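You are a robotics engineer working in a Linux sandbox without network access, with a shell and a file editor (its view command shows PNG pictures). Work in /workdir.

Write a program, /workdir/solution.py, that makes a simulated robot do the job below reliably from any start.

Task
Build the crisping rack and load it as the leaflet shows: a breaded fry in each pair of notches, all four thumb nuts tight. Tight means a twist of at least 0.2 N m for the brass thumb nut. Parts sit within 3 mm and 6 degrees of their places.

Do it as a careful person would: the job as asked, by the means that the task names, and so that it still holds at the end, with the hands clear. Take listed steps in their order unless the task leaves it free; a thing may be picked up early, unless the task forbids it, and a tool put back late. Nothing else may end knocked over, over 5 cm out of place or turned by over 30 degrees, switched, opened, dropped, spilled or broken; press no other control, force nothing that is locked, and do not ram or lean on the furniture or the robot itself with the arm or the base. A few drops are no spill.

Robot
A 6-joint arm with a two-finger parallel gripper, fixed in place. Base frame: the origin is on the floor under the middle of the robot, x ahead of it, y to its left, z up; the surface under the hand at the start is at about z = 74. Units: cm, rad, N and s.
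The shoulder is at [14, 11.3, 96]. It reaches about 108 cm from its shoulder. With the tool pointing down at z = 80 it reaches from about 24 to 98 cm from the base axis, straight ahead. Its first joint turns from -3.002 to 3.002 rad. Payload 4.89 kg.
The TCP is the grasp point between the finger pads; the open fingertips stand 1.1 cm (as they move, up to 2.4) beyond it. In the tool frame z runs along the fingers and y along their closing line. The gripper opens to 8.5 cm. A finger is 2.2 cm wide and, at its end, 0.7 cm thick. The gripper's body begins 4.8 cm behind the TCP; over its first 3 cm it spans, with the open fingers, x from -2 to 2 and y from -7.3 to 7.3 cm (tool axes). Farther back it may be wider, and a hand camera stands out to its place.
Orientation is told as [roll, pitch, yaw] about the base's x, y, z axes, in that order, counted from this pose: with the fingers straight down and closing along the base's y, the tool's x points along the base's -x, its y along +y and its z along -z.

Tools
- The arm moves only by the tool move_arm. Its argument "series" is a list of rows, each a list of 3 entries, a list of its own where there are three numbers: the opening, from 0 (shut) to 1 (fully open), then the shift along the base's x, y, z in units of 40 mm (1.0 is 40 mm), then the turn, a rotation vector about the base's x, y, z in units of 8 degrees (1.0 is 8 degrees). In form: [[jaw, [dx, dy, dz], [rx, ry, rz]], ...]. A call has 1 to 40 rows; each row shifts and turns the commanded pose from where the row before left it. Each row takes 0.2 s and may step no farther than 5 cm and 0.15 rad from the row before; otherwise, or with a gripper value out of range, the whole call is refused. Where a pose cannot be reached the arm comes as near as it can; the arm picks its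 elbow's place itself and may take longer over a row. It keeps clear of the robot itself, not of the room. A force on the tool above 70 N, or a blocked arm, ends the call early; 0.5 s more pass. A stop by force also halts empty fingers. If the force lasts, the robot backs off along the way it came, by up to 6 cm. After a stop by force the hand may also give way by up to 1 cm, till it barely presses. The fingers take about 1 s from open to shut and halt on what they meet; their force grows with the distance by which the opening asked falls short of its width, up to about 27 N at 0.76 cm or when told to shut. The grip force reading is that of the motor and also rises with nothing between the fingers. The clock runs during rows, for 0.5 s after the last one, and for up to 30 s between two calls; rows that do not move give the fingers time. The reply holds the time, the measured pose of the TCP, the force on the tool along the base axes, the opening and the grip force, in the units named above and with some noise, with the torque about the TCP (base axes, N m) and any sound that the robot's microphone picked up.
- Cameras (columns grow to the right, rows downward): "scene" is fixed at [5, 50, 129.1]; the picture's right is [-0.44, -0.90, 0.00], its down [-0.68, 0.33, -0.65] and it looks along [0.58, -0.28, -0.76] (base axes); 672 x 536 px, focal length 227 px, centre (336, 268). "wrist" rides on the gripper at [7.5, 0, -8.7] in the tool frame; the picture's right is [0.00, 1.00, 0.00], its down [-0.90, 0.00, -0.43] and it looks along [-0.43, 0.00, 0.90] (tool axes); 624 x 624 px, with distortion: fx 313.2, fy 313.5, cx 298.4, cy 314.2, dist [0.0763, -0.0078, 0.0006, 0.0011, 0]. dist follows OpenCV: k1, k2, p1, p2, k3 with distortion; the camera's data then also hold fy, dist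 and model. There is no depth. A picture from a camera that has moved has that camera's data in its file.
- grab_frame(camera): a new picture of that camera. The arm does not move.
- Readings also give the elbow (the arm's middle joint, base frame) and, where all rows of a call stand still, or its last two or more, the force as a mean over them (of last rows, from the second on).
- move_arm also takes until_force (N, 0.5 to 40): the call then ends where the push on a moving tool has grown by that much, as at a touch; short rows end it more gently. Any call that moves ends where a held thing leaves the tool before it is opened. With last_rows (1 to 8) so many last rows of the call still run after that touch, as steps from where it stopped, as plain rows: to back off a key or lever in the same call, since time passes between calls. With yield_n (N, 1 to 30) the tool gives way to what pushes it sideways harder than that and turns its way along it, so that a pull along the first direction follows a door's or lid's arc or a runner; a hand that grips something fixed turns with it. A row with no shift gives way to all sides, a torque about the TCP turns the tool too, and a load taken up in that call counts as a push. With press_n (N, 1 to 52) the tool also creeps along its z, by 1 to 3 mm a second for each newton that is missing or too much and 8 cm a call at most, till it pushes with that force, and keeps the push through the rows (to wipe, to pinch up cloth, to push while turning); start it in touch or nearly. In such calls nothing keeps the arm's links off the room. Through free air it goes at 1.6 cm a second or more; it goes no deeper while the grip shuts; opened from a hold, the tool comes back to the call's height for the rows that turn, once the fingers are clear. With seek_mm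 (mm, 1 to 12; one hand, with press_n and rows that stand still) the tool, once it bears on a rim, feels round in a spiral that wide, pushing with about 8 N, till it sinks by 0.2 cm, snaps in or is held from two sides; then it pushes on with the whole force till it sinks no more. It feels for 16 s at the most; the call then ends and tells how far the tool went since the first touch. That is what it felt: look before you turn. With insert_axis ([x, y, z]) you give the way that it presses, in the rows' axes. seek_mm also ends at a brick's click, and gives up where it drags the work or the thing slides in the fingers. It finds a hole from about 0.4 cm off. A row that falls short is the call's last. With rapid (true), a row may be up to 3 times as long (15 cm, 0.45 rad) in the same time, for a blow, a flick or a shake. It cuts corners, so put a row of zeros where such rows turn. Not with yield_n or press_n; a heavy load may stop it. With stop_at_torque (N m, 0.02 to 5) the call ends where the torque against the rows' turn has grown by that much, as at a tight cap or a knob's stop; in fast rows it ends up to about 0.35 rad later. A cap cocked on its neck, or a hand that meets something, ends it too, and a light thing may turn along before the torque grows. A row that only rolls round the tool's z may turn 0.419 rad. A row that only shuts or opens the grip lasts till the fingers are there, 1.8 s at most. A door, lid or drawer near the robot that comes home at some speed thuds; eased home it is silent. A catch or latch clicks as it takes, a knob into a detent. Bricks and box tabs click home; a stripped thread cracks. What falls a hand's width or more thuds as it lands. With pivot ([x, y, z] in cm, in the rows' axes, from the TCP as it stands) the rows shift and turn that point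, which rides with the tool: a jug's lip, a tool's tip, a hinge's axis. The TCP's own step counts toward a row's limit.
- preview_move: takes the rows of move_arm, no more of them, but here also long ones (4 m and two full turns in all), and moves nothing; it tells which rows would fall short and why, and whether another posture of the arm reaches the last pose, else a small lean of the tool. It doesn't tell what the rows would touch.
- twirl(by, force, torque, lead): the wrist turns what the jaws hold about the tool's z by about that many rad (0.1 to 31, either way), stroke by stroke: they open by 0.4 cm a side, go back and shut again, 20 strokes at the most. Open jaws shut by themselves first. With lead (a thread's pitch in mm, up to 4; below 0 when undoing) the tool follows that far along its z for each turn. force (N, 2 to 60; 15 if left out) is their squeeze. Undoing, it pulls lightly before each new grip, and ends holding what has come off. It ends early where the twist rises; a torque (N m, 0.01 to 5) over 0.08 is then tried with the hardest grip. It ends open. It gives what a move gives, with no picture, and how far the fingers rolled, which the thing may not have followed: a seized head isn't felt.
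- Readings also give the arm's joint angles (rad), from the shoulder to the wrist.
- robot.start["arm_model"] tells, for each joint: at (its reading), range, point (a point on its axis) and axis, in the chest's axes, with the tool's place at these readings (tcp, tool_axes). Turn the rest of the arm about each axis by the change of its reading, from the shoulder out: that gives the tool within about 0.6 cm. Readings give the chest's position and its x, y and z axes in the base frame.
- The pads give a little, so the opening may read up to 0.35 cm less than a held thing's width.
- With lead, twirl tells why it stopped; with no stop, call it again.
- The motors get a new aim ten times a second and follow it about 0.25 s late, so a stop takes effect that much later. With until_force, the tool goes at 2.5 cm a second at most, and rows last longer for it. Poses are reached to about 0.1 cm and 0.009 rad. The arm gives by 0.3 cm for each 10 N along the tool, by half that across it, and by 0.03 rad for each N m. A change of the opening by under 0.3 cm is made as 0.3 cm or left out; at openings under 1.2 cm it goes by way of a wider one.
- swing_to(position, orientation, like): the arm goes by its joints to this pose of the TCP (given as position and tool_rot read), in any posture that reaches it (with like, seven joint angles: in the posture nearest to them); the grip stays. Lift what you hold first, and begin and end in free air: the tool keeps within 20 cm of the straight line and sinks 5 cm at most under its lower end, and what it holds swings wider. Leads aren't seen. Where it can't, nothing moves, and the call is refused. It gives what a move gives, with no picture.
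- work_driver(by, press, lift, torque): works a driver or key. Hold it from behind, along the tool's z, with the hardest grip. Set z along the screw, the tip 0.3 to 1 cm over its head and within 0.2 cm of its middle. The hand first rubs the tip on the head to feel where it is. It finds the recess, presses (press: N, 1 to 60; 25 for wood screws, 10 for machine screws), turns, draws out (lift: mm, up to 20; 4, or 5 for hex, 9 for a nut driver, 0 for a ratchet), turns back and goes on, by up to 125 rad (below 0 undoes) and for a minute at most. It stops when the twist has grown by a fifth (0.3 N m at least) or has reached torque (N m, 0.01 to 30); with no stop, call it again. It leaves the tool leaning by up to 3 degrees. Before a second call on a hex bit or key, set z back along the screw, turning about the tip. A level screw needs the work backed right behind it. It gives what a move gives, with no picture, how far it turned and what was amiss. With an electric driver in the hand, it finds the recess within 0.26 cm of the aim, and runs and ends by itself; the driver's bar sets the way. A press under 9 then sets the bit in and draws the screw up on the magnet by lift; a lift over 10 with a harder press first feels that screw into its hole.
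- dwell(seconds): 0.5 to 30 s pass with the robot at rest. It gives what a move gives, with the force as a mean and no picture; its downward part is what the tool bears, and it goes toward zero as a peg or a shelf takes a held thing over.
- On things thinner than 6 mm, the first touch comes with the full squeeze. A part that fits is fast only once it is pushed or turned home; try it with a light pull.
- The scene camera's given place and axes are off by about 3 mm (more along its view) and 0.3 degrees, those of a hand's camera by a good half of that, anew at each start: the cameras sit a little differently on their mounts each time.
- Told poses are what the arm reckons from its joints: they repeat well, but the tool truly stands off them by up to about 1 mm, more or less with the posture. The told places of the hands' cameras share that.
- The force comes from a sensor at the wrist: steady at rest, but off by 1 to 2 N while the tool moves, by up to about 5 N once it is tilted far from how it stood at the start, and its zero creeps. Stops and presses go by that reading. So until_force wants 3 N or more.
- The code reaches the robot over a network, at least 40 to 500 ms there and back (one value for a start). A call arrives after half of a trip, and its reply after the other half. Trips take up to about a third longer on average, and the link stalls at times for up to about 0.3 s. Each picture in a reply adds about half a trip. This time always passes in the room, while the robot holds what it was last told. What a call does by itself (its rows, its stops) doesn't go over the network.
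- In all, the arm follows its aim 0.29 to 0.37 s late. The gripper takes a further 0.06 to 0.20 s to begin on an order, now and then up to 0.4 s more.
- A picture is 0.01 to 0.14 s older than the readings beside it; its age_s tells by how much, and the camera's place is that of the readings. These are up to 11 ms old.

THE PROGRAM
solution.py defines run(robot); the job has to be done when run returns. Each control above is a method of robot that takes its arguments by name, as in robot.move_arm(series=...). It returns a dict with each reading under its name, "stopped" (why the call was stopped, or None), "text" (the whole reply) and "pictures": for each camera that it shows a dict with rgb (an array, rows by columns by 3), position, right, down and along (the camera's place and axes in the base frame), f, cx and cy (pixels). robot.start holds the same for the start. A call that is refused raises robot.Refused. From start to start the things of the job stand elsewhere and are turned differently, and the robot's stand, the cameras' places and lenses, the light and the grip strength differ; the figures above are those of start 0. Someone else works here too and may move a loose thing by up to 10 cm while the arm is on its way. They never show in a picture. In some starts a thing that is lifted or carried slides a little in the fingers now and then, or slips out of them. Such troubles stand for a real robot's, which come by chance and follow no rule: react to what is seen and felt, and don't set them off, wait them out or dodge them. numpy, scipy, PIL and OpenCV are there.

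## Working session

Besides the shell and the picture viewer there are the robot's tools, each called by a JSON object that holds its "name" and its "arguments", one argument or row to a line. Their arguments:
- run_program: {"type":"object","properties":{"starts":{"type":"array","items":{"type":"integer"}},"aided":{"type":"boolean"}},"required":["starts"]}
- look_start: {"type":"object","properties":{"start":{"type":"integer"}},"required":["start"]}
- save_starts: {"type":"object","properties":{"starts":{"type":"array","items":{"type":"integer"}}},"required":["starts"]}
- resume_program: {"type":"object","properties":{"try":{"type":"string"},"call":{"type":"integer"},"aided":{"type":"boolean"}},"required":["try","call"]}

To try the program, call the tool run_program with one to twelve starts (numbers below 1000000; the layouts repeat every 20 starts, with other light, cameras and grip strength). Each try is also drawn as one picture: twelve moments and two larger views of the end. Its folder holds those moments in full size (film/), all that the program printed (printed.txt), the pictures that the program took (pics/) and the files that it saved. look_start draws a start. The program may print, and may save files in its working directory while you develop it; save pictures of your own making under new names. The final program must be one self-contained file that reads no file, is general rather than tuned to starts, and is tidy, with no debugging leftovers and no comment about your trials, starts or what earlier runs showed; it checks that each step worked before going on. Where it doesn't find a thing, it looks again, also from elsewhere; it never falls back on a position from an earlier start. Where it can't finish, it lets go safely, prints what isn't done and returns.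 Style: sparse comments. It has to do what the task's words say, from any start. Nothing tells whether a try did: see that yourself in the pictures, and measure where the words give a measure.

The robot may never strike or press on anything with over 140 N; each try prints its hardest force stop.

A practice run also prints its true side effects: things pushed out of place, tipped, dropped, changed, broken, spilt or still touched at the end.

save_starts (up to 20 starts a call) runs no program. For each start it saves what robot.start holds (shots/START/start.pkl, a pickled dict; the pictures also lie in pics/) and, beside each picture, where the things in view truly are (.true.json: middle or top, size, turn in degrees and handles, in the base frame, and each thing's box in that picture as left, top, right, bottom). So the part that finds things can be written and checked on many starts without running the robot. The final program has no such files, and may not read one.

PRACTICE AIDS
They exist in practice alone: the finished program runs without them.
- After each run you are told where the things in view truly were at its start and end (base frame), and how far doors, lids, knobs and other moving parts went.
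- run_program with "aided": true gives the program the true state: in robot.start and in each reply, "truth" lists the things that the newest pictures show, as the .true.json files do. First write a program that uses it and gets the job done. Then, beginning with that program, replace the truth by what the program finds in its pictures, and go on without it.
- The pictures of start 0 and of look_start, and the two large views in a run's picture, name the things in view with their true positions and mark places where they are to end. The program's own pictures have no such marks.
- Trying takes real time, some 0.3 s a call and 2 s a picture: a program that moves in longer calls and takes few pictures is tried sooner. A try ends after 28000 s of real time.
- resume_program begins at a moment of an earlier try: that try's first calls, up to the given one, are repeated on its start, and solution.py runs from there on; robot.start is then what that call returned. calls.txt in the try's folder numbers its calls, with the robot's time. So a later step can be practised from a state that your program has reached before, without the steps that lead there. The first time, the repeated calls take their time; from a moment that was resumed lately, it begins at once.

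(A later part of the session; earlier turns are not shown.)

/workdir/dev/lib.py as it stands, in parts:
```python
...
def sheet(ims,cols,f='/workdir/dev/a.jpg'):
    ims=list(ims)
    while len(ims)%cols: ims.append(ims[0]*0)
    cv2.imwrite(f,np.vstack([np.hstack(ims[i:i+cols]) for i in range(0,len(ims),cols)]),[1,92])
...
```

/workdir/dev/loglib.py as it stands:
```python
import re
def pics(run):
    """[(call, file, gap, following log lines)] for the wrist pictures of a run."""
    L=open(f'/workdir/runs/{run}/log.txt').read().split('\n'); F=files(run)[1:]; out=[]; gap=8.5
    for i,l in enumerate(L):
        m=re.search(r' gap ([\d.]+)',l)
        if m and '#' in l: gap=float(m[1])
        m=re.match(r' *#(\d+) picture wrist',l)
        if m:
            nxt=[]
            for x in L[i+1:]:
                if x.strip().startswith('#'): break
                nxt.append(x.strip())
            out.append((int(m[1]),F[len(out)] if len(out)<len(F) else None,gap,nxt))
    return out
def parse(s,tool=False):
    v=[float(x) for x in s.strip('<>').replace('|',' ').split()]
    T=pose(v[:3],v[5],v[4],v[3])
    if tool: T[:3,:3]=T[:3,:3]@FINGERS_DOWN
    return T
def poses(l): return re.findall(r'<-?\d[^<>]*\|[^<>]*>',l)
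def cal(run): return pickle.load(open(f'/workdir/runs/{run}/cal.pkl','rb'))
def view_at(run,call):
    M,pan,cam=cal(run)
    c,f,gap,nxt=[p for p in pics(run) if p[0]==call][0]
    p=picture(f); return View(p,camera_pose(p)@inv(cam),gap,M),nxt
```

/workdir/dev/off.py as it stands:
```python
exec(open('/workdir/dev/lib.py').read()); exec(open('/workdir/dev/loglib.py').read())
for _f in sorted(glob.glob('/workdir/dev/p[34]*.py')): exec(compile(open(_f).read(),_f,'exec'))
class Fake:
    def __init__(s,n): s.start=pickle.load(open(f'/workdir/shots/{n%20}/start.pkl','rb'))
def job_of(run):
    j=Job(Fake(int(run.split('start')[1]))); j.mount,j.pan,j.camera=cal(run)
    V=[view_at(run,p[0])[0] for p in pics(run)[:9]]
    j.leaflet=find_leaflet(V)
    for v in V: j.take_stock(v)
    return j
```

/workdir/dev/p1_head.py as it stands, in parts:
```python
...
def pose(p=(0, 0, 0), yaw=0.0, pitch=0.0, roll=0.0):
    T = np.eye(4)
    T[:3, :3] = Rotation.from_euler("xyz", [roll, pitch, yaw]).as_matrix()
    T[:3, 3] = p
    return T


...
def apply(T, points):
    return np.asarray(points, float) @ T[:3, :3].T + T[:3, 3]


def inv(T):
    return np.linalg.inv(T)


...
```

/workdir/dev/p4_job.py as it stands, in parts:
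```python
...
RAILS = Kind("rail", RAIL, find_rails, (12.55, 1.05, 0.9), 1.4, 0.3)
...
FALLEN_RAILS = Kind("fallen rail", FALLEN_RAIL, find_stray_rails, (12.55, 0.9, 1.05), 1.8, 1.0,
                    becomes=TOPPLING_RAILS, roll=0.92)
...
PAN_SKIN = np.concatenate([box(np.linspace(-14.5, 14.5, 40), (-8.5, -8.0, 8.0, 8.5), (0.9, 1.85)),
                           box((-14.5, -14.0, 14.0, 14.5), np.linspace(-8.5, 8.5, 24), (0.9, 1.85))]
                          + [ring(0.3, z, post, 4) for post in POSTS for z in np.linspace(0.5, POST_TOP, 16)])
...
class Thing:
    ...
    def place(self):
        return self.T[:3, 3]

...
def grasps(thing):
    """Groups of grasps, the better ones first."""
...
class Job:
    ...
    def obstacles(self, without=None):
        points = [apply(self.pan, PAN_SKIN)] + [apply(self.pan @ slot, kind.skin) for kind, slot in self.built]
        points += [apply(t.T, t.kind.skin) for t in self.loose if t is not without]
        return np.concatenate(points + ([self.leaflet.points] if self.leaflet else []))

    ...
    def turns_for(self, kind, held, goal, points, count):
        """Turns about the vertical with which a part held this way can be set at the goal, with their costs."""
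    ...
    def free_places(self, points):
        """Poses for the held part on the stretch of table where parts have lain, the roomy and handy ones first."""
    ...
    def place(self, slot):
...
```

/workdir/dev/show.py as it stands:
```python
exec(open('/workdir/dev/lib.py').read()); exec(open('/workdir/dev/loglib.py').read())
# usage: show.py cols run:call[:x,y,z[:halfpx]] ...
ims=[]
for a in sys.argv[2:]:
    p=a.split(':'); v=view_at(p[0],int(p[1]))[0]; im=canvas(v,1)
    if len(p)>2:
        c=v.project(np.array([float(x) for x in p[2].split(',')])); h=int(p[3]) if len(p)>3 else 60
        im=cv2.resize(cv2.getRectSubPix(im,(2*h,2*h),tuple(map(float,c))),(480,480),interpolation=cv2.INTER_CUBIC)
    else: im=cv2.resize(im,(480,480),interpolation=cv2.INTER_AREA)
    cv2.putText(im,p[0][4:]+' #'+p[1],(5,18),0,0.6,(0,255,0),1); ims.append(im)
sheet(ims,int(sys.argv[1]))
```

```bash
cd /workdir; python3 dev/digest.py 034 | cut -c1-220
```

```text
== 034_start300 real 2311.6 {'grab_frame': 134.7, 'move_arm': 628.3, 'twirl': 1496.5} 39.4
   mount <0.08 0.08 0.15|-0.003 0.000 -0.002> pan <54.50 25.29  leaflet <69.69 36.03 74.00|0.000 0.000 -0.800> | found ffffffffrrrrsssstttt
   #172 rail < pick -> False
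   #172 rail > search rail
   held rail 0.83 seat rail 0.77 held fry 1.00 seat fry 0.81 held spacer 0.77 seat spacer 0.66 held thumb 0.98 seat thumb 0.70 | fry grip (5.1, 9.7) ['38/3', '37/3', '38/3', '38/3']
== 034_start301 real 2046.7 {'grab_frame': 257.0, 'move_arm': 1715.5} 66.4
   mount <-0.14 0.09 -0.14|0.001 0.002 -0.002> pan <66.24 23.02 leaflet <82.58 36.04 74.00|0.000 0.000 -0.815> | found ffffffffrrrrsssstttt
   #133 spacer DROP [60.99, 58.01, 90.33] in row 8
   #133 spacer < line_up -> None
   #133 spacer < place -> False
   #133 spacer > search spacer
   #161 spacer < thread_on -> False
   #167 spacer < thread_on -> False
   #173 spacer < thread_on -> False
   #179 spacer < thread_on -> False
   #179 spacer < place -> False
   #179 spacer > put_down
   #185 spacer > search spacer
   #199 spacer < thread_on -> False
   #205 spacer < thread_on -> False
   #208 spacer held x -0.03 dz -0.28 pitch 0.007 sup 0.90
   #211 spacer < thread_on -> False
   #214 spacer held x 0.01 dz -0.40 pitch 0.005 sup 0.91
   #217 spacer < thread_on -> False
   #217 spacer < place -> False
   #217 spacer > put_down
   #223 spacer > search spacer
   #232 spacer DROP [47.71, 49.21, 90.33] in row 8
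   #232 spacer < line_up -> None
   #232 spacer < place -> False
   #232 spacer > search spacer
   #243 spacer DROP [58.99, 41.15, 90.47] in row 6
   #243 spacer < line_up -> None
   #243 spacer < place -> False
   #243 spacer > search spacer
   #258 spacer < thread_on -> False
   #264 spacer < thread_on -> False
   #270 spacer < thread_on -> False
   #276 spacer < thread_on -> False
   #276 spacer < place -> False
   #276 spacer > put_down
   #282 spacer > search spacer
   #296 spacer < thread_on -> False
   #302 spacer < thread_on -> False
   #305 spacer held x -0.01 dz -0.45 pitch 0.012 sup 0.83
   #308 spacer < thread_on -> False
   #311 spacer held x -0.03 dz -0.45 pitch 0.011 sup 0.88
   #314 spacer < thread_on -> False
   #314 spacer < place -> False
   #314 spacer > put_down
   #320 spacer > search spacer
   #330 spacer DROP [67.77, 32.02, 90.38] in row 10
   #330 spacer < line_up -> None
   #330 spacer < place -> False
   #330 spacer > search spacer
   #342 spacer > put_down
   #348 spacer > search spacer
   #362 spacer < thread_on -> False
   #368 spacer < thread_on -> False
   #374 spacer < thread_on -> False
   #380 spacer < thread_on -> False
   #380 spacer < place -> False
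   #380 spacer > put_down
   #386 spacer > search spacer
   #400 spacer < thread_on -> False
   #406 spacer < thread_on -> False
   #412 spacer < thread_on -> False
   #418 spacer < thread_on -> False
   #418 spacer < place -> False
   #418 spacer > put_down
   #424 spacer > search spacer
   #438 spacer < thread_on -> False
   #444 spacer < thread_on -> False
   #450 spacer < thread_on -> False
   #456 spacer < thread_on -> False
   #456 spacer < place -> False
   #456 spacer > put_down
   #462 spacer > search spacer
   #476 spacer < thread_on -> False
   #482 spacer < thread_on -> False
   #488 spacer < thread_on -> False
   #491 spacer held x -0.07 dz -0.33 pitch 0.010 sup 0.94
   #494 spacer < thread_on -> False
   #494 spacer < place -> False
   #494 spacer > put_down
   #500 spacer > search spacer
   #514 spacer < thread_on -> False
   #517 spacer held x -0.05 dz -0.26 pitch 0.009 sup 0.90
   #520 spacer < thread_on -> False
   #523 spacer held x -0.06 dz -0.28 pitch 0.006 sup 0.85
   #526 spacer < thread_on -> False
   #529 spacer held x -0.06 dz -0.28 pitch 0.001 sup 0.88
   #532 spacer < thread_on -> False
   #532 spacer < place -> False
   #532 spacer > put_down
   #538 spacer > search spacer
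   #552 spacer < thread_on -> False
   #558 spacer < thread_on -> False
   #561 spacer held x -0.02 dz -0.45 pitch 0.017 sup 0.84
   #564 spacer < thread_on -> False
   #567 spacer held x -0.01 dz -0.48 pitch 0.014 sup 0.87
   #570 spacer < thread_on -> False
   #570 spacer < place -> False
   #570 spacer > put_down
   #573 spacer DROP [47.76, 49.21, 82.82] in row 5
   #575 spacer > search spacer
   #589 spacer < thread_on -> False
   #595 spacer < thread_on -> False
   #598 spacer held x -0.09 dz -0.33 pitch 0.015 sup 0.93
   #601 spacer < thread_on -> False
   #604 spacer held x -0.11 dz -0.34 pitch 0.016 sup 0.90
   #607 spacer < thread_on -> False
   #607 spacer < place -> False
   #607 spacer > put_down
   #613 spacer > search spacer
   #627 spacer < thread_on -> False
   #633 spacer < thread_on -> False
   #639 spacer < thread_on -> False
   #645 spacer < thread_on -> False
   #645 spacer < place -> False
   #645 spacer > put_down
   #651 spacer > search spacer
   held rail 0.81 seat rail 0.83 held fry 0.97 seat fry 0.96 held spacer 0.83 seat spacer 0.71 | fry grip (5.0, 8.5) []
== 034_start302 real 2426.9 {'grab_frame': 151.6, 'move_arm': 688.0, 'twirl': 1546.8} 36.1
   mount <-0.09 -0.25 0.30|-0.005 -0.001 -0.003> pan <54.49 24. leaflet <70.47 40.96 74.00|0.000 0.000 -0.747> | found ffffffffrrrrssstttt
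   #29 rail < thread_on -> False
   #49 rail < thread_on -> False
   #154 spacer > search spacer
   #168 spacer held x 0.01 dz 0.36 pitch -0.010 sup 0.92
   #196 rail < thread_on -> False
   held rail 0.87 seat rail 0.70 held fry 0.92 seat fry 0.81 held spacer 0.87 seat spacer 0.60 held thumb 1.00 seat thumb 0.70 | fry grip (4.3, 7.8) ['38/3', '38/3', '38/3', '38/3']
== 034_start303 real 2322.7 {'grab_frame': 135.8, 'move_arm': 606.3, 'twirl': 1540.8} 33.4
   mount <-0.07 0.04 -0.23|-0.000 -0.001 0.001> pan <70.86 26.2 leaflet <87.29 41.63 74.00|0.000 0.000 -0.772> | found ffffffffrrrrsssstttt
   #293 fry held x 0.40 dz 0.22 pitch 0.450 sup 0.97
   held rail 0.86 seat rail 0.77 held fry 0.97 seat fry 0.80 held spacer 0.83 seat spacer 0.50 held thumb 1.00 seat thumb 0.64 | fry grip (3.4, 4.5) ['38/3', '38/3', '38/3', '38/3']
== 034_start304 real 2308.4 {'grab_frame': 138.5, 'move_arm': 618.9, 'twirl': 1504.7} 35.0
   mount <0.14 0.10 -0.23|0.002 0.001 -0.002> pan <47.79 27.60  leaflet <59.56 43.26 74.00|0.000 0.000 -0.837> | found ffffffffrrrrsssstttt
   held rail 0.87 seat rail 0.79 held fry 1.00 seat fry 0.79 held spacer 0.81 seat spacer 0.62 held thumb 0.98 seat thumb 0.69 | fry grip (4.2, 6.1) ['39/3', '38/3', '37/3', '38/3']
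== 034_start305 real 2290.5 {'grab_frame': 132.5, 'move_arm': 584.5, 'twirl': 1523.2} 35.9
   mount <0.05 0.02 -0.33|-0.004 -0.004 0.000> pan <55.90 26.31 leaflet <65.94 42.60 74.00|0.000 0.000 -0.800> | found ffffffffrrrrsssstttt
   held rail 0.86 seat rail 0.73 held fry 0.98 seat fry 0.80 held spacer 0.85 seat spacer 0.65 held thumb 0.96 seat thumb 0.75 | fry grip (6.4, 8.6) ['38/3', '38/3', '38/3', '38/3']
== 034_start306 real 2400.5 {'grab_frame': 167.2, 'move_arm': 630.1, 'twirl': 1554.3} 39.8
   mount <0.08 -0.02 -0.03|-0.001 -0.003 -0.001> pan <68.77 37. leaflet <76.99 49.82 74.00|0.000 0.000 -0.850> | found ffffffffrrrrsssstttt
   #25 rail < pick -> False
   #25 rail > search rail
   #36 rail held x 4.37 dz 0.52 pitch -0.088 sup 0.75
   held rail 0.75 seat rail 0.61 held fry 0.89 seat fry 0.82 held spacer 0.76 seat spacer 0.74 held thumb 0.98 seat thumb 0.85 | fry grip (4.3, 6.4) ['39/3', '38/3', '38/3', '39/3']
== 034_start307 real 2310.4 {'grab_frame': 138.5, 'move_arm': 629.7, 'twirl': 1496.8} 36.0
   mount <-0.03 0.07 -0.32|-0.000 -0.000 -0.003> pan <73.06 32. leaflet <90.87 43.73 74.00|0.000 0.000 -0.890> | found ffffffffrrrrsssstttt
   #95 fry held x 0.07 dz 0.19 pitch 0.150 sup 0.99
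   #148 spacer held x 0.20 dz 0.10 pitch 0.150 sup 0.95
   #150 spacer < thread_on -> False
   #153 spacer held x 0.21 dz 0.10 pitch 0.169 sup 0.96
   #232 thumb < thread_on -> False
   #253 thumb < thread_on -> False
   #274 fry held x 0.11 dz 0.20 pitch 0.150 sup 1.00
   #288 fry held x 0.24 dz 0.31 pitch 0.300 sup 0.91
   #302 fry held x 0.38 dz 0.30 pitch 0.450 sup 0.97
   #316 fry held x 0.52 dz 0.26 pitch 0.600 sup 0.99
   held rail 0.82 seat rail 0.73 held fry 0.91 seat fry 0.79 held spacer 0.82 seat spacer 0.62 held thumb 0.98 seat thumb 0.72 | fry grip (5.7, 7.6) ['38/3', '38/3', '38/3', '38/3']
== 034_start308 real 3066.9 {'grab_frame': 211.5, 'move_arm': 1197.0, 'twirl': 1477.9} 165.4
   mount <-0.13 0.11 -0.09|0.001 0.001 -0.002> pan <78.92 26.99 leaflet <87.48 43.69 74.00|0.000 0.000 -0.921> | found ffffffffrrrrsssstttt
   #26 rail DROP [81.43, 29.51, 89.34] in row 12
   #26 rail < line_up -> None
   #26 rail < place -> False
   #26 rail > search rail
   #36 rail > put_down
   #43 rail > search rail
   #54 rail > put_down
   #61 rail > search rail
   #72 rail > put_down
   #73 rail DROP [78.46, 35.28, 89.37] in row 7
   #76 rail > search rail
   #86 rail > put_down
   #93 rail > search rail
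   #104 rail > put_down
   #111 rail > search rail
   #122 rail > put_down
   #129 rail > search rail
   #140 rail > put_down
   #147 rail > search rail
   #158 rail > put_down
   #165 rail > search rail
   #176 rail > put_down
   #183 rail > search rail
   #194 rail > put_down
   #201 rail > search rail
   #212 rail > put_down
   #219 rail > search rail
   #232 rail > put_down
   #238 rail > search rail
   #396 rail > put_down
   #403 rail > search rail
   #443 thumb DROP [64.81, 30.5, 89.26] [in row 5
   #443 thumb < line_up -> None
   #443 thumb < place -> False
   #443 thumb > search thumb nut
   #484 thumb DROP [86.06, 38.3, 84.77] [in row 5
   #484 thumb < line_up -> None
   #484 thumb < place -> False
   #484 thumb > search thumb nut
   #511 fry held x 0.09 dz 0.12 pitch 0.150 sup 0.96
   #525 fry held x 0.22 dz 0.18 pitch 0.300 sup 0.90
   #539 fry held x 0.42 dz 0.35 pitch 0.450 sup 0.99
   #555 fry held x -0.82 dz 0.21 pitch 0.900 sup 1.00
   held rail 0.80 seat rail 0.72 held fry 0.90 seat fry 0.80 held spacer 0.87 seat spacer 0.73 held thumb 0.98 seat thumb 0.90 | fry grip (3.6, 6.2) ['38/3', '38/3', '38/3', '38/3']
== 034_start309 real 2339.5 {'grab_frame': 143.8, 'move_arm': 636.9, 'twirl': 1516.6} 34.5
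   mount <0.08 0.15 0.43|-0.000 -0.001 0.000> pan <52.83 29.66  leaflet <69.40 43.96 74.00|0.000 0.000 -0.861> | found ffffffffrrrrsssstttt
   #118 spacer = close_in fallen spacer<45.79 55.41 74.95|0.000 0.000 0.759> <11.50 -3.60 6.00|0.000 0.00
   #118 spacer < pick -> False
   #118 spacer > search spacer
   held rail 0.82 seat rail 0.80 held fry 1.00 seat fry 0.80 held spacer 0.86 seat spacer 0.70 held thumb 0.95 seat thumb 0.87 | fry grip (3.6, 6.7) ['38/3', '38/3', '38/3', '38/3']
== 034_start310 real 2288.5 {'grab_frame': 137.2, 'move_arm': 602.6, 'twirl': 1502.5} 35.1
   mount <-0.19 0.06 -0.13|-0.001 -0.003 0.003> pan <57.98 24.9 leaflet <75.37 37.82 74.00|0.000 0.000 -0.739> | found ffffffffrrrrsssstttt
   held rail 0.80 seat rail 0.76 held fry 1.00 seat fry 0.81 held spacer 0.86 seat spacer 0.64 held thumb 0.98 seat thumb 0.79 | fry grip (5.1, 7.4) ['38/3', '38/3', '38/3', '38/3']
== 034_start311 real 2424.2 {'grab_frame': 158.6, 'move_arm': 662.3, 'twirl': 1558.9} 35.2
   mount <-0.12 0.31 -0.08|0.003 -0.003 -0.000> pan <51.56 17.6 leaflet <69.96 37.00 74.00|0.000 0.000 -0.747> | found ffffffffrrrrsssstttt
   #40 rail held x 0.04 dz -0.16 pitch 0.047 sup 0.63
   #53 fry held x 0.00 dz -0.12 pitch -0.127 sup 0.98
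   #56 fry held x 0.00 dz -0.12 pitch -0.127 sup 1.00
   #147 spacer = close_in fallen spacer<54.61 55.87 74.95|0.000 0.000 0.039> <-11.50 -3.60 6.00|0.000 0.0
   #147 spacer < pick -> False
   #147 spacer > search spacer
   #183 rail held x 0.09 dz 0.17 pitch -0.069 sup 0.71
   #245 thumb held x -0.42 dz 0.35 pitch -0.446 sup 1.00
   held rail 0.63 seat rail 0.79 held fry 0.98 seat fry 0.83 held spacer 0.91 seat spacer 0.69 held thumb 0.95 seat thumb 0.79 | fry grip (3.2, 5.2) ['38/3', '39/3', '38/3', '38/3']
```

```bash
cd /workdir; n=$(grep -n "#126 " runs/034_start301/log.txt | cut -d: -f1); sed -n "$((n-22)),$((n+75))p" runs/034_start301/log.txt | cut -c1-240
```

```text
  stock 3 of ffffrrssstttt
  = close_in spacer<54.13 46.98 76.00|0.000 0.000 0.000> <11.50 3.60 6.00|0.000 0.000 0.000> -> grasp(-2.49 <54.13 46.98 77.82|0.000 0.000 0.524> 3.4 spacer) 
  #117 move_arm 5  t 246.8 [54.13, 47.01, 81.43] [0.0, 0.002, 0.522] F [0.3, -0.5, 0.5] gap 3.35 0.1 
  #118 move_arm 8 {'until_force': 4.0} t 249.2 [54.13, 47.0, 77.76] [0.0, 0.002, 0.522] F [0.0, 0.0, 0.1] gap 3.35 0.1 
  = lower <54.13 46.98 77.82|0.000 0.000 0.524> 4.00 -> 0.00 
  #119 move_arm 3  t 251.3 [54.13, 47.0, 77.77] [0.0, 0.002, 0.523] F [-0.1, 0.1, 0.6] gap 1.83 36.1 
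 < pick -> True 
 > place <11.50 3.60 6.00|0.000 0.000 0.000>
  > line_up <11.50 3.60 6.00|0.000 0.000 0.000> 4.71
   #120 move_arm 8  t 253.8 [54.14, 47.05, 90.28] [0.0, 0.002, 0.523] F [-0.4, 0.3, -0.8] gap 1.83 36.5 
   #121 move_arm 8  t 256.2 [55.84, 29.1, 90.23] [0.004, -0.002, 0.74] F [-0.1, -0.1, -0.3] gap 1.83 37.2 
   #122 picture wrist
   = see_held view -> True sup 0.87 seen 0.57 held <-0.05 0.02 1.80|-0.000 0.003 0.000> at <55.86 29.15 88.43|0.004 0.001 0.740>
   = follow_pan view -> True sup 1.00 seen 0.58 <66.25 23.02 74.00|0.000 0.000 2.314>
  < line_up -> <55.79 29.01 81.80|-0.000 -0.003 0.743> 
  > thread_on <11.50 3.60 6.00|0.000 0.000 0.000> <55.79 29.01 81.80|-0.000 -0.003 0.743> False
   #123 move_arm 2  t 258.5 [55.82, 28.99, 89.6] [0.005, -0.002, 0.747] F [0.2, 0.0, 0.8] gap 1.83 37.0 
   #124 move_arm 17 {'until_force': 8.0} t 263.0 [55.79, 29.05, 81.78] [-0.002, -0.001, 0.747] F [0.2, -0.2, 0.5] gap 1.76 36.5 stopped in row 17: the force on the tool changed by as much as was asked; the commanded pose now lies on the row
   = lower <55.79 29.01 81.30|-0.000 -0.003 0.743> 8.00 -> 0.48 
  < thread_on -> True 
  #125 move_arm 3  t 264.6 [55.79, 29.05, 81.78] [-0.002, -0.002, 0.749] F [0.1, -0.6, 0.7] gap 2.89 0.0 
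 < place -> True 
 #126 move_arm 5  t 266.5 [55.78, 29.0, 88.89] [-0.002, -0.003, 0.749] F [0.3, -0.1, -0.2] gap 2.89 0.0 
 #127 picture wrist
 > check spacer <11.50 3.60 6.00|0.000 0.000 0.000> view
  = follow_pan view -> True sup 0.99 seen 0.51 <66.24 23.06 74.00|0.000 0.000 2.313>
  = seated view spacer <11.50 3.60 6.00|0.000 0.000 0.000> -> (True <55.82 29.08 80.07|0.000 0.000 2.313>) sup 0.82 seen 1.00
 < check -> True 
< fill -> <11.50 3.60 6.00|0.000 0.000 0.000> 
> fill spacer (<-11.50 -3.60 6.00|0.000 0.000 0.000> <-11.50 3.60 6.00|0.000 0.000 0.000>)
 = choose spacer (<-11.50 -3.60 6.00|0.000 0.000 0.000> <-11.50 3.60 6.00|0.000 0.000 0.000>) -> (spacer<60.94 57.95 76.00|0.000 0.000 0.000> <-11.50 -3.60 6.00|0.000 0.000 0.000>) 
 > pick spacer<60.94 57.95 76.00|0.000 0.000 0.000> <-11.50 -3.60 6.00|0.000 0.000 0.000>
  #128 move_arm 12  t 270.3 [60.93, 57.94, 88.91] [0.0, -0.004, 0.529] F [0.3, -0.3, 0.5] gap 3.35 0.1 
  #129 picture wrist
  stock 3 of ffffrrsstttt
  = close_in spacer<60.99 57.93 76.00|0.000 0.000 0.000> <-11.50 -3.60 6.00|0.000 0.000 0.000> -> grasp(-2.42 <60.99 57.93 77.82|0.000 0.000 0.524> 3.4 spacer) 
  #130 move_arm 5  t 272.8 [60.96, 57.96, 81.38] [0.0, -0.004, 0.529] F [0.0, -0.1, 0.2] gap 3.35 0.0 
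  #131 move_arm 8 {'until_force': 4.0} t 275.2 [60.97, 57.95, 77.82] [0.0, -0.004, 0.529] F [-0.1, -0.3, 0.8] gap 3.35 0.0 
  = lower <60.99 57.93 77.82|0.000 0.000 0.524> 4.00 -> 0.00 
  #132 move_arm 3  t 277.3 [60.95, 57.94, 77.86] [0.0, -0.002, 0.527] F [-0.1, -0.3, 0.5] gap 1.76 36.9 
 < pick -> True 
 > place <-11.50 -3.60 6.00|0.000 0.000 0.000>
  > line_up <-11.50 -3.60 6.00|0.000 0.000 0.000> 4.71
   #133 move_arm 8  t 279.7 [60.99, 58.01, 90.33] [0.0, -0.002, 0.527] F [0.0, 0.0, -0.5] gap 0.0 24.3 stopped in row 8: the held thing left the tool; the commanded pose is now the measured one
  < line_up -> None 
 < place -> False 
 > search spacer
  #134 move_arm 5  t 281.6 [63.75, 60.89, 95.04] [0.0, -0.004, 0.808] F [0.2, -0.3, 0.1] gap 8.5 0.1 
  #135 picture wrist
  stock 3 of ffffrrsstttt
 < search {'everywhere': True} -> True 
 > review (<-6.60 0.00 3.90|0.000 0.000 1.571> <-2.20 0.00 3.90|0.000 0.000 1.571> <2.20 0.00 3.90|0.000 0.000 1.571> <6.60 0.00 3.90|0.000 0.000 1.571>)
  #136 move_arm 14  t 286.0 [70.28, 26.74, 98.98] [0.0, -0.002, 0.745] F [-0.1, 0.0, -0.2] gap 8.5 0.0 
  #137 picture wrist
  > check fry <-6.60 0.00 3.90|0.000 0.000 1.571> view
   = follow_pan view -> True sup 0.98 seen 0.94 <66.24 23.04 74.00|0.000 0.000 2.311>
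   = seated view fry <-6.60 0.00 3.90|0.000 0.000 1.571> -> (True <70.71 18.08 77.90|0.000 0.000 -2.401>) sup 0.99 seen 1.00
  < check -> True 
  > check fry <-2.20 0.00 3.90|0.000 0.000 1.571> view
   = follow_pan view -> True sup 0.98 seen 0.94 <66.24 23.04 74.00|0.000 0.000 2.311>
   = seated view fry <-2.20 0.00 3.90|0.000 0.000 1.571> -> (True <67.71 21.38 77.90|0.000 0.000 -2.404>) sup 0.99 seen 1.00
  < check -> True 
  > check fry <2.20 0.00 3.90|0.000 0.000 1.571> view
   = follow_pan view -> True sup 0.98 seen 0.94 <66.24 23.04 74.00|0.000 0.000 2.311>
   = seated view fry <2.20 0.00 3.90|0.000 0.000 1.571> -> (True <64.78 24.64 77.90|0.000 0.000 -2.400>) sup 1.00 seen 1.00
  < check -> True 
  > check fry <6.60 0.00 3.90|0.000 0.000 1.571> view
   = follow_pan view -> True sup 0.98 seen 0.94 <66.24 23.04 74.00|0.000 0.000 2.311>
   = seated view fry <6.60 0.00 3.90|0.000 0.000 1.571> -> (True <61.75 27.86 77.90|0.000 0.000 -2.399>) sup 0.98 seen 1.00
  < check -> True 
 < review -> None 
 = choose spacer (<-11.50 -3.60 6.00|0.000 0.000 0.000> <-11.50 3.60 6.00|0.000 0.000 0.000>) -> (spacer<60.97 57.95 76.00|0.000 0.000 0.000> <-11.50 -3.60 6.00|0.000 0.000 0.000>) 
 > pick spacer<60.97 57.95 76.00|0.000 0.000 0.000> <-11.50 -3.60 6.00|0.000 0.000 0.000>
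  #138 move_arm 13  t 290.0 [60.92, 58.0, 87.64] [0.0, 0.003, 0.523] F [0.5, 0.4, 0.2] gap 3.35 0.1 
  #139 picture wrist
  stock 3 of ffffrrsstttt
  = close_in spacer<60.93 57.96 76.00|0.000 0.000 0.000> <-11.50 -3.60 6.00|0.000 0.000 0.000> -> grasp(-2.42 <60.93 57.96 77.82|0.000 0.000 0.524> 3.4 spacer) 
  #140 move_arm 5  t 292.5 [60.96, 57.99, 81.46] [0.0, 0.005, 0.523] F [-0.1, -0.3, 0.5] gap 3.35 0.0 
  #141 move_arm 8 {'until_force': 4.0} t 294.9 [60.93, 57.94, 77.89] [0.0, 0.005, 0.523] F [0.1, 0.0, 0.1] gap 3.35 0.1 
  = lower <60.93 57.96 77.82|0.000 0.000 0.524> 4.00 -> 0.00 
  #142 move_arm 3  t 297.0 [60.93, 57.95, 77.9] [0.0, 0.003, 0.523] F [0.1, -0.1, 0.0] gap 1.76 37.1 
 < pick -> True 
 > place <-11.50 -3.60 6.00|0.000 0.000 0.000>
  > line_up <-11.50 -3.60 6.00|0.000 0.000 0.000> 4.71
   #143 move_arm 8  t 299.4 [60.93, 57.93, 90.49] [0.0, 0.003, 0.523] F [0.6, 0.8, -0.4] gap 1.76 37.1 
   #144 move_arm 16  t 303.5 [76.62, 16.97, 90.46] [-0.005, 0.002, 0.743] F [0.2, -0.4, -0.4] gap 1.76 37.1 
   #145 picture wrist
   = see_held view -> True sup 0.90 seen 0.53 held <0.00 0.02 1.81|0.000 -0.016 0.000> at <76.60 16.98 88.65|-0.005 -0.014 0.743>
   = follow_pan view -> True sup 1.00 seen 0.70 <66.21 23.09 74.00|0.000 0.000 2.310>
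  < line_up -> <76.66 17.02 81.81|0.000 0.016 0.739> 
  > thread_on <-11.50 -3.60 6.00|0.000 0.000 0.000> <76.66 17.02 81.81|0.000 0.016 0.739> False
   #146 move_arm 2  t 305.8 [76.6, 17.07, 89.7] [-0.004, 0.018, 0.744] F [0.2, 0.2, -0.1] gap 1.76 37.4 
   #147 move_arm 17 {'until_force': 8.0} t 310.3 [76.66, 17.02, 81.9] [-0.002, 0.018, 0.744] F [0.1, -0.1, 0.9] gap 1.76 36.5 stopped in row 17: the force on the tool changed by as much as was asked; the commanded pose now lies on the row's
   = lower <76.66 17.02 81.31|0.000 0.016 0.739> 8.00 -> 0.59 
  < thread_on -> True 
  #148 move_arm 3  t 312.2 [76.66, 17.02, 81.9] [-0.004, 0.018, 0.744] F [-0.1, 0.1, 0.3] gap 2.89 0.2 
 < place -> True 
 #149 move_arm 5  t 314.0 [76.62, 17.03, 88.85] [-0.004, 0.018, 0.744] F [0.4, -0.6, -0.5] gap 2.89 0.1 
```

```bash
cd /workdir; n=$(grep -n "#149 " runs/034_start301/log.txt | cut -d: -f1); sed -n "$((n+1)),$((n+50))p" runs/034_start301/log.txt | cut -c1-240; python3 dev/show.py 3 034_start301:150 034_start301:151 034_start301:152 2>&1 | tail -1
```

```text
 #150 picture wrist
 > check spacer <-11.50 -3.60 6.00|0.000 0.000 0.000> view
  = follow_pan view -> True sup 0.98 seen 0.68 <66.21 23.08 74.00|0.000 0.000 2.310>
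  = seated view spacer <-11.50 -3.60 6.00|0.000 0.000 0.000> -> (True <76.64 16.96 80.03|0.000 0.000 2.310>) sup 0.71 seen 1.00
 < check -> True 
< fill -> <-11.50 -3.60 6.00|0.000 0.000 0.000> 
> fill spacer (<-11.50 -3.60 6.00|0.000 0.000 0.000> <-11.50 3.60 6.00|0.000 0.000 0.000>)
 = choose spacer (<-11.50 -3.60 6.00|0.000 0.000 0.000> <-11.50 3.60 6.00|0.000 0.000 0.000>) -> (spacer<48.89 60.27 76.00|0.000 0.000 0.000> <-11.50 -3.60 6.00|0.000 0.000 0.000>) 
 > pick spacer<48.89 60.27 76.00|0.000 0.000 0.000> <-11.50 -3.60 6.00|0.000 0.000 0.000>
  #151 move_arm 18  t 319.0 [48.89, 60.28, 88.88] [0.0, 0.005, 0.784] F [0.3, -0.6, 0.4] gap 3.35 0.1 
  #152 picture wrist
  stock 2 of ffffrrstttt
  = close_in spacer<48.92 60.25 76.00|0.000 0.000 0.000> <-11.50 -3.60 6.00|0.000 0.000 0.000> -> grasp(-2.45 <48.92 60.25 77.82|0.000 0.000 0.785> 3.4 spacer) 
  #153 move_arm 5  t 321.5 [48.91, 60.32, 81.4] [-0.002, 0.0, 0.784] F [-0.3, 0.1, 0.1] gap 3.35 0.1 
  #154 move_arm 8 {'until_force': 4.0} t 324.0 [48.93, 60.28, 77.79] [-0.002, -0.002, 0.784] F [0.5, -0.2, 0.8] gap 3.35 0.1 
  = lower <48.92 60.25 77.82|0.000 0.000 0.785> 4.00 -> 0.00 
  #155 move_arm 3  t 326.1 [48.92, 60.28, 77.76] [-0.002, -0.002, 0.784] F [0.4, -0.3, 0.8] gap 1.83 36.6 
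 < pick -> True 
 > place <-11.50 -3.60 6.00|0.000 0.000 0.000>
  > line_up <-11.50 -3.60 6.00|0.000 0.000 0.000> 4.71
   #156 move_arm 8  t 328.6 [48.92, 60.28, 90.23] [-0.002, -0.002, 0.784] F [0.3, -0.6, -0.4] gap 1.83 37.1 
   #157 move_arm 18  t 333.0 [76.58, 17.0, 90.26] [-0.004, -0.003, 0.733] F [0.5, 0.6, -0.4] gap 1.83 36.6 
   #158 picture wrist
   = see_held view -> True sup 0.87 seen 0.57 held <-0.10 0.02 1.85|-0.000 0.004 -0.000> at <76.65 17.08 88.41|-0.004 0.001 0.733>
   = follow_pan view -> True sup 0.99 seen 0.70 <66.21 23.11 74.00|0.000 0.000 2.311>
  < line_up -> <76.56 16.96 81.85|-0.000 -0.004 0.740> 
  > thread_on <-11.50 -3.60 6.00|0.000 0.000 0.000> <76.56 16.96 81.85|-0.000 -0.004 0.740> False
   #159 move_arm 2  t 335.3 [76.58, 16.99, 89.62] [-0.004, -0.003, 0.733] F [-0.1, -0.2, 0.0] gap 1.83 37.1 
   #160 move_arm 17 {'until_force': 8.0} t 338.1 [76.59, 17.01, 85.73] [-0.004, -0.003, 0.733] F [0.1, -0.2, 0.9] gap 1.83 36.6 stopped in row 10: the force on the tool changed by as much as was asked; the commanded pose now lies on the row
   = lower <76.56 16.96 81.35|-0.000 -0.004 0.740> 8.00 -> 4.38 
   #161 move_arm 9 {'until_force': 14.0} t 339.6 [76.64, 17.03, 85.7] [-0.004, -0.003, 0.733] F [0.0, 0.1, 0.9] gap 1.76 36.2 stopped in row 3: the force on the tool changed by as much as was asked; the commanded pose now lies on the row's 
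   = lower <76.56 16.96 81.35|-0.000 -0.004 0.740> 14.00 -> 4.35 
  < thread_on -> False 
  > line_up <-11.50 -3.60 6.00|0.000 0.000 0.000> 4.71
   #162 move_arm 4  t 341.3 [76.56, 16.99, 90.24] [-0.004, -0.002, 0.733] F [0.1, -0.2, -0.6] gap 1.76 37.0 
   #163 move_arm 2  t 342.6 [76.57, 16.99, 90.25] [0.005, -0.004, 0.742] F [0.3, -0.4, -0.2] gap 1.76 36.7 
   #164 picture wrist
   = see_held view -> True sup 0.84 seen 0.53 held <-0.06 0.01 1.77|-0.000 0.021 0.000> at <76.61 17.05 88.49|0.005 0.017 0.742>
   = follow_pan view -> True sup 1.00 seen 0.70 <66.21 23.07 74.00|0.000 0.000 2.311>
  < line_up -> <76.56 16.94 81.76|-0.000 -0.021 0.740> 
  > thread_on <-11.50 -3.60 6.00|0.000 0.000 0.000> <76.56 16.94 81.76|-0.000 -0.021 0.740> True
   #165 move_arm 2  t 344.9 [76.55, 16.98, 89.51] [0.004, -0.022, 0.741] F [0.1, 0.4, -0.2] gap 1.76 37.0 
   #166 move_arm 17 {'until_force': 8.0} t 347.8 [76.59, 16.97, 85.68] [0.004, -0.022, 0.741] F [0.1, -0.2, 1.4] gap 1.76 36.4 stopped in row 11: the force on the tool changed by as much as was asked; the commanded pose now lies on the row'
   = lower <76.56 16.94 81.26|-0.000 -0.021 0.740> 8.00 -> 4.42 
   #167 move_arm 9 {'until_force': 14.0} t 349.2 [76.59, 16.97, 85.67] [0.004, -0.022, 0.741] F [-0.1, 0.1, 0.9] gap 1.76 36.3 stopped in row 3: the force on the tool changed by as much as was asked; the commanded pose now lies on the row's
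   = lower <76.56 16.94 81.26|-0.000 -0.021 0.740> 14.00 -> 4.41 
  < thread_on -> False 
  > line_up <-11.50 -3.60 6.00|0.000 0.000 0.000> 4.71
   #168 move_arm 4  t 350.9 [76.53, 16.95, 90.23] [0.005, -0.022, 0.741] F [-0.3, -0.1, -0.4] gap 1.76 36.9 
   #169 move_arm 2  t 352.1 [76.54, 16.95, 90.23] [0.004, -0.022, 0.741] F [-0.2, 0.1, -0.1] gap 1.76 36.8 
IndexError: list index out of range
```

```bash
cd /workdir; grep -n "> pick.*rail\|= examine\|stock.*rail\|left the\|= lower\|< search\|< fill\|close_in.*rail" runs/034_start308/log.txt | cut -c1-210 | sed -n 1,24p; grep -n "> pick.*rail" runs/034_start308/log.txt | cut -c1-100 | tail -9;  python3 - <<'E'
exec(open('/workdir/dev/off.py').read())
print([p[0] for p in pics('034_start308')][9:60])
E
```

```text
56: > pick rail<58.72 48.14 74.90|0.000 0.000 -0.918> <0.00 -3.60 3.10|0.000 0.000 0.000>
60:  = close_in rail<58.73 48.14 74.90|0.000 0.000 2.223> <0.00 -3.60 3.10|0.000 0.000 0.000> -> grasp(-1.84 <58.73 48.14 76.72|0.000 0.000 -0.919> 2.9 rail) 
63:  = lower <58.73 48.14 76.72|0.000 0.000 -0.919> 4.00 -> 0.00 
69:   #26 move_arm 12  t 60.2 [81.43, 29.51, 89.34] [0.002, 0.0, -0.78] F [0.3, 0.4, 0.5] gap 0.0 27.1 stopped in row 12: the held thing left the tool; the commanded pose is now the measured one
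75:  stock 3 of ffffffffrrrsssstttt fallen rail<78.64 35.44 76.12|0.000 0.050 -0.890>
76: < search {'everywhere': True} -> True 
78: > pick fallen rail<78.64 35.44 76.12|0.000 0.050 -0.890> <0.00 -3.60 3.10|0.000 0.000 0.000>
83:  = examine fallen rail<78.59 35.41 76.14|0.000 0.050 -0.890> -> True 
84:  = close_in fallen rail<78.59 35.41 76.14|0.000 0.050 -0.890> <0.00 -3.60 3.10|0.000 0.000 0.000> -> grasp(0.43 <78.59 35.41 78.51|0.000 0.000 -0.890> 3.3 toppling rail) 
88:  = lower <78.59 35.41 78.51|0.000 0.000 -0.890> 4.00 -> 0.00 
96:  = lower <78.59 35.41 78.21|0.000 0.000 -0.890> 3.50 -> 0.24 
105:  stock 3 of ffffffffrrrsssstttt fallen rail<78.60 35.38 76.15|-0.000 0.047 -0.891>
106: < search {'everywhere': False} -> True 
108: > pick fallen rail<78.60 35.38 76.15|-0.000 0.047 -0.891> <0.00 -3.60 3.10|0.000 0.000 0.000>
113:  = examine fallen rail<78.57 35.34 76.18|0.000 0.050 -0.891> -> True 
114:  = close_in fallen rail<78.57 35.34 76.18|0.000 0.050 -0.891> <0.00 -3.60 3.10|0.000 0.000 0.000> -> grasp(0.30 <78.57 35.34 78.55|0.000 0.000 -0.891> 3.3 toppling rail) 
118:  = lower <78.57 35.34 78.55|0.000 0.000 -0.891> 4.00 -> 0.00 
126:  = lower <78.57 35.34 78.25|0.000 0.000 -0.891> 3.50 -> 0.26 
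135:  stock 3 of ffffffffrrrsssstttt fallen rail<78.55 35.34 76.13|-0.000 0.047 -0.890>
136: < search {'everywhere': False} -> True 
138: > pick fallen rail<78.55 35.34 76.13|-0.000 0.047 -0.890> <0.00 -3.60 3.10|0.000 0.000 0.000>
143:  = examine fallen rail<78.54 35.30 76.21|0.000 0.051 -0.889> -> True 
144:  = close_in fallen rail<78.54 35.30 76.21|0.000 0.051 -0.889> <0.00 -3.60 3.10|0.000 0.000 0.000> -> grasp(0.24 <78.54 35.30 78.58|0.000 0.000 -0.889> 3.3 toppling rail) 
148:  = lower <78.54 35.30 78.58|0.000 0.000 -0.889> 4.00 -> 0.00 
313: > pick fallen rail<78.19 35.23 76.15|0.000 0.045 -0.864> <0.00 -3.60 3.10|0.000 0.000 0.000>
343: > pick fallen rail<78.08 35.17 76.15|0.000 0.046 -0.861> <0.00 -3.60 3.10|0.000 0.000 0.000>
373: > pick fallen rail<77.16 34.26 76.14|0.000 0.043 -1.077> <0.00 -3.60 3.10|0.000 0.000 0.000>
406: > pick fallen rail<77.32 34.37 76.10|0.000 0.049 -1.073> <0.00 -3.60 3.10|0.000 0.000 0.000>
435: > pick rail<50.64 47.34 74.90|0.000 0.000 2.317> <0.00 -3.60 3.10|0.000 0.000 0.000>
469: > pick rail<46.13 43.36 74.90|0.000 0.000 -0.720> <0.00 3.60 3.10|0.000 0.000 0.000>
779: > pick rail<42.00 36.12 74.90|0.000 0.000 -0.714> <0.00 -3.60 8.90|0.000 0.000 0.000>
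813: > pick fallen rail<69.21 13.13 75.01|0.000 0.000 2.611> <0.00 3.60 8.90|0.000 0.000 0.000>
844: > pick rail<48.61 36.27 74.90|0.000 0.000 -2.619> <0.00 3.60 8.90|0.000 0.000 0.000>
[21, 28, 30, 32, 46, 48, 50, 64, 66, 68, 78, 80, 82, 96, 98, 100, 114, 116, 118, 132, 134, 136, 150, 152, 154, 168, 170, 172, 186, 188, 190, 204, 206, 208, 222, 224, 226, 228, 241, 243, 249, 254, 256, 262, 267, 269, 275, 281, 283, 289, 295]
```

```bash
cd /workdir; cat > dev/t50.py <<'E'
exec(open('/workdir/dev/off.py').read())
ims=[]
runs=sys.argv[1:]
for run in runs:
    j=job_of(run)
    rails=[t for t in j.loose if t.kind is RAILS]
    j.loose.remove(max(rails,key=lambda t:t.place[0]))
    th=Thing(FALLEN_RAILS,j.pan@pose((-3,2,2.1),0.1))
    res=[]
    for g in list(grasps(th))[1]:
        j.kind,j.taken_at,j.held=g.kind,g.tool,inv(g.tool)@g.frame
        j.arm.aim=g.tool
        pts=j.obstacles(); t0=time.time()
        F=j.free_places(pts); ok=[s for s in F if j.turns_for(j.kind,j.held,s,pts,12)]
        j.kind=FALLEN_RAILS; F2=j.free_places(pts); h=inv(g.tool)@th.T; ok2=[s for s in F2 if j.turns_for(j.kind,h,s,pts,12)]
        res.append((len(F),len(ok),len(F2),len(ok2)))
    print(run,res,'%.1f s'%(time.time()-t0))
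    im=np.full((480,480,3),255,np.uint8); px=lambda P:(np.reshape(P,(-1,3))[:,[1,0]]*[-4,-4]+[380,450]).astype(int)
    for p in px(pts): cv2.circle(im,tuple(map(int,p)),1,(0,0,0),-1)
    for s in F: a,b=px(apply(s,[(-12,0,0),(12,0,0)])); cv2.line(im,tuple(map(int,a)),tuple(map(int,b)),(0,160,255),1)
    for s in ok: a,b=px(apply(s,[(-12,0,0),(12,0,0)])); cv2.line(im,tuple(map(int,a)),tuple(map(int,b)),(0,160,0),1)
    cv2.polylines(im,[cv2.convexHull(px(np.concatenate(j.table+[apply(j.pan,PAN_SKIN)])).astype(np.int32))],True,(255,0,0))
    cv2.putText(im,run[4:],(5,18),0,0.6,(0,0,0),1); ims.append(im)
sheet(ims,4)
E
python3 dev/t50.py 034_start30{0,1,2,3,4,5,6,7,8,9} 034_start31{0,1}
```

```text
034_start300 [(129, 77, 146, 146), (129, 96, 146, 146)] 2.6 s
034_start301 [(7, 7, 9, 9), (7, 7, 9, 9)] 2.5 s
034_start302 [(1, 1, 7, 7), (1, 1, 7, 7)] 2.9 s
034_start303 [(0, 0, 0, 0), (0, 0, 0, 0)] 4.7 s
034_start304 [(0, 0, 0, 0), (0, 0, 0, 0)] 3.0 s
034_start305 [(2, 0, 6, 6), (2, 0, 6, 6)] 2.3 s
034_start306 [(18, 2, 30, 30), (18, 5, 30, 30)] 4.4 s
034_start307 [(24, 8, 30, 30), (24, 7, 30, 30)] 1.8 s
034_start308 [(6, 0, 11, 11), (6, 0, 11, 11)] 2.0 s
034_start309 [(43, 21, 51, 51), (43, 14, 51, 51)] 4.8 s
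034_start310 [(0, 0, 0, 0), (0, 0, 0, 0)] 1.8 s
034_start311 [(189, 159, 205, 205), (189, 160, 205, 205)] 3.3 s
```

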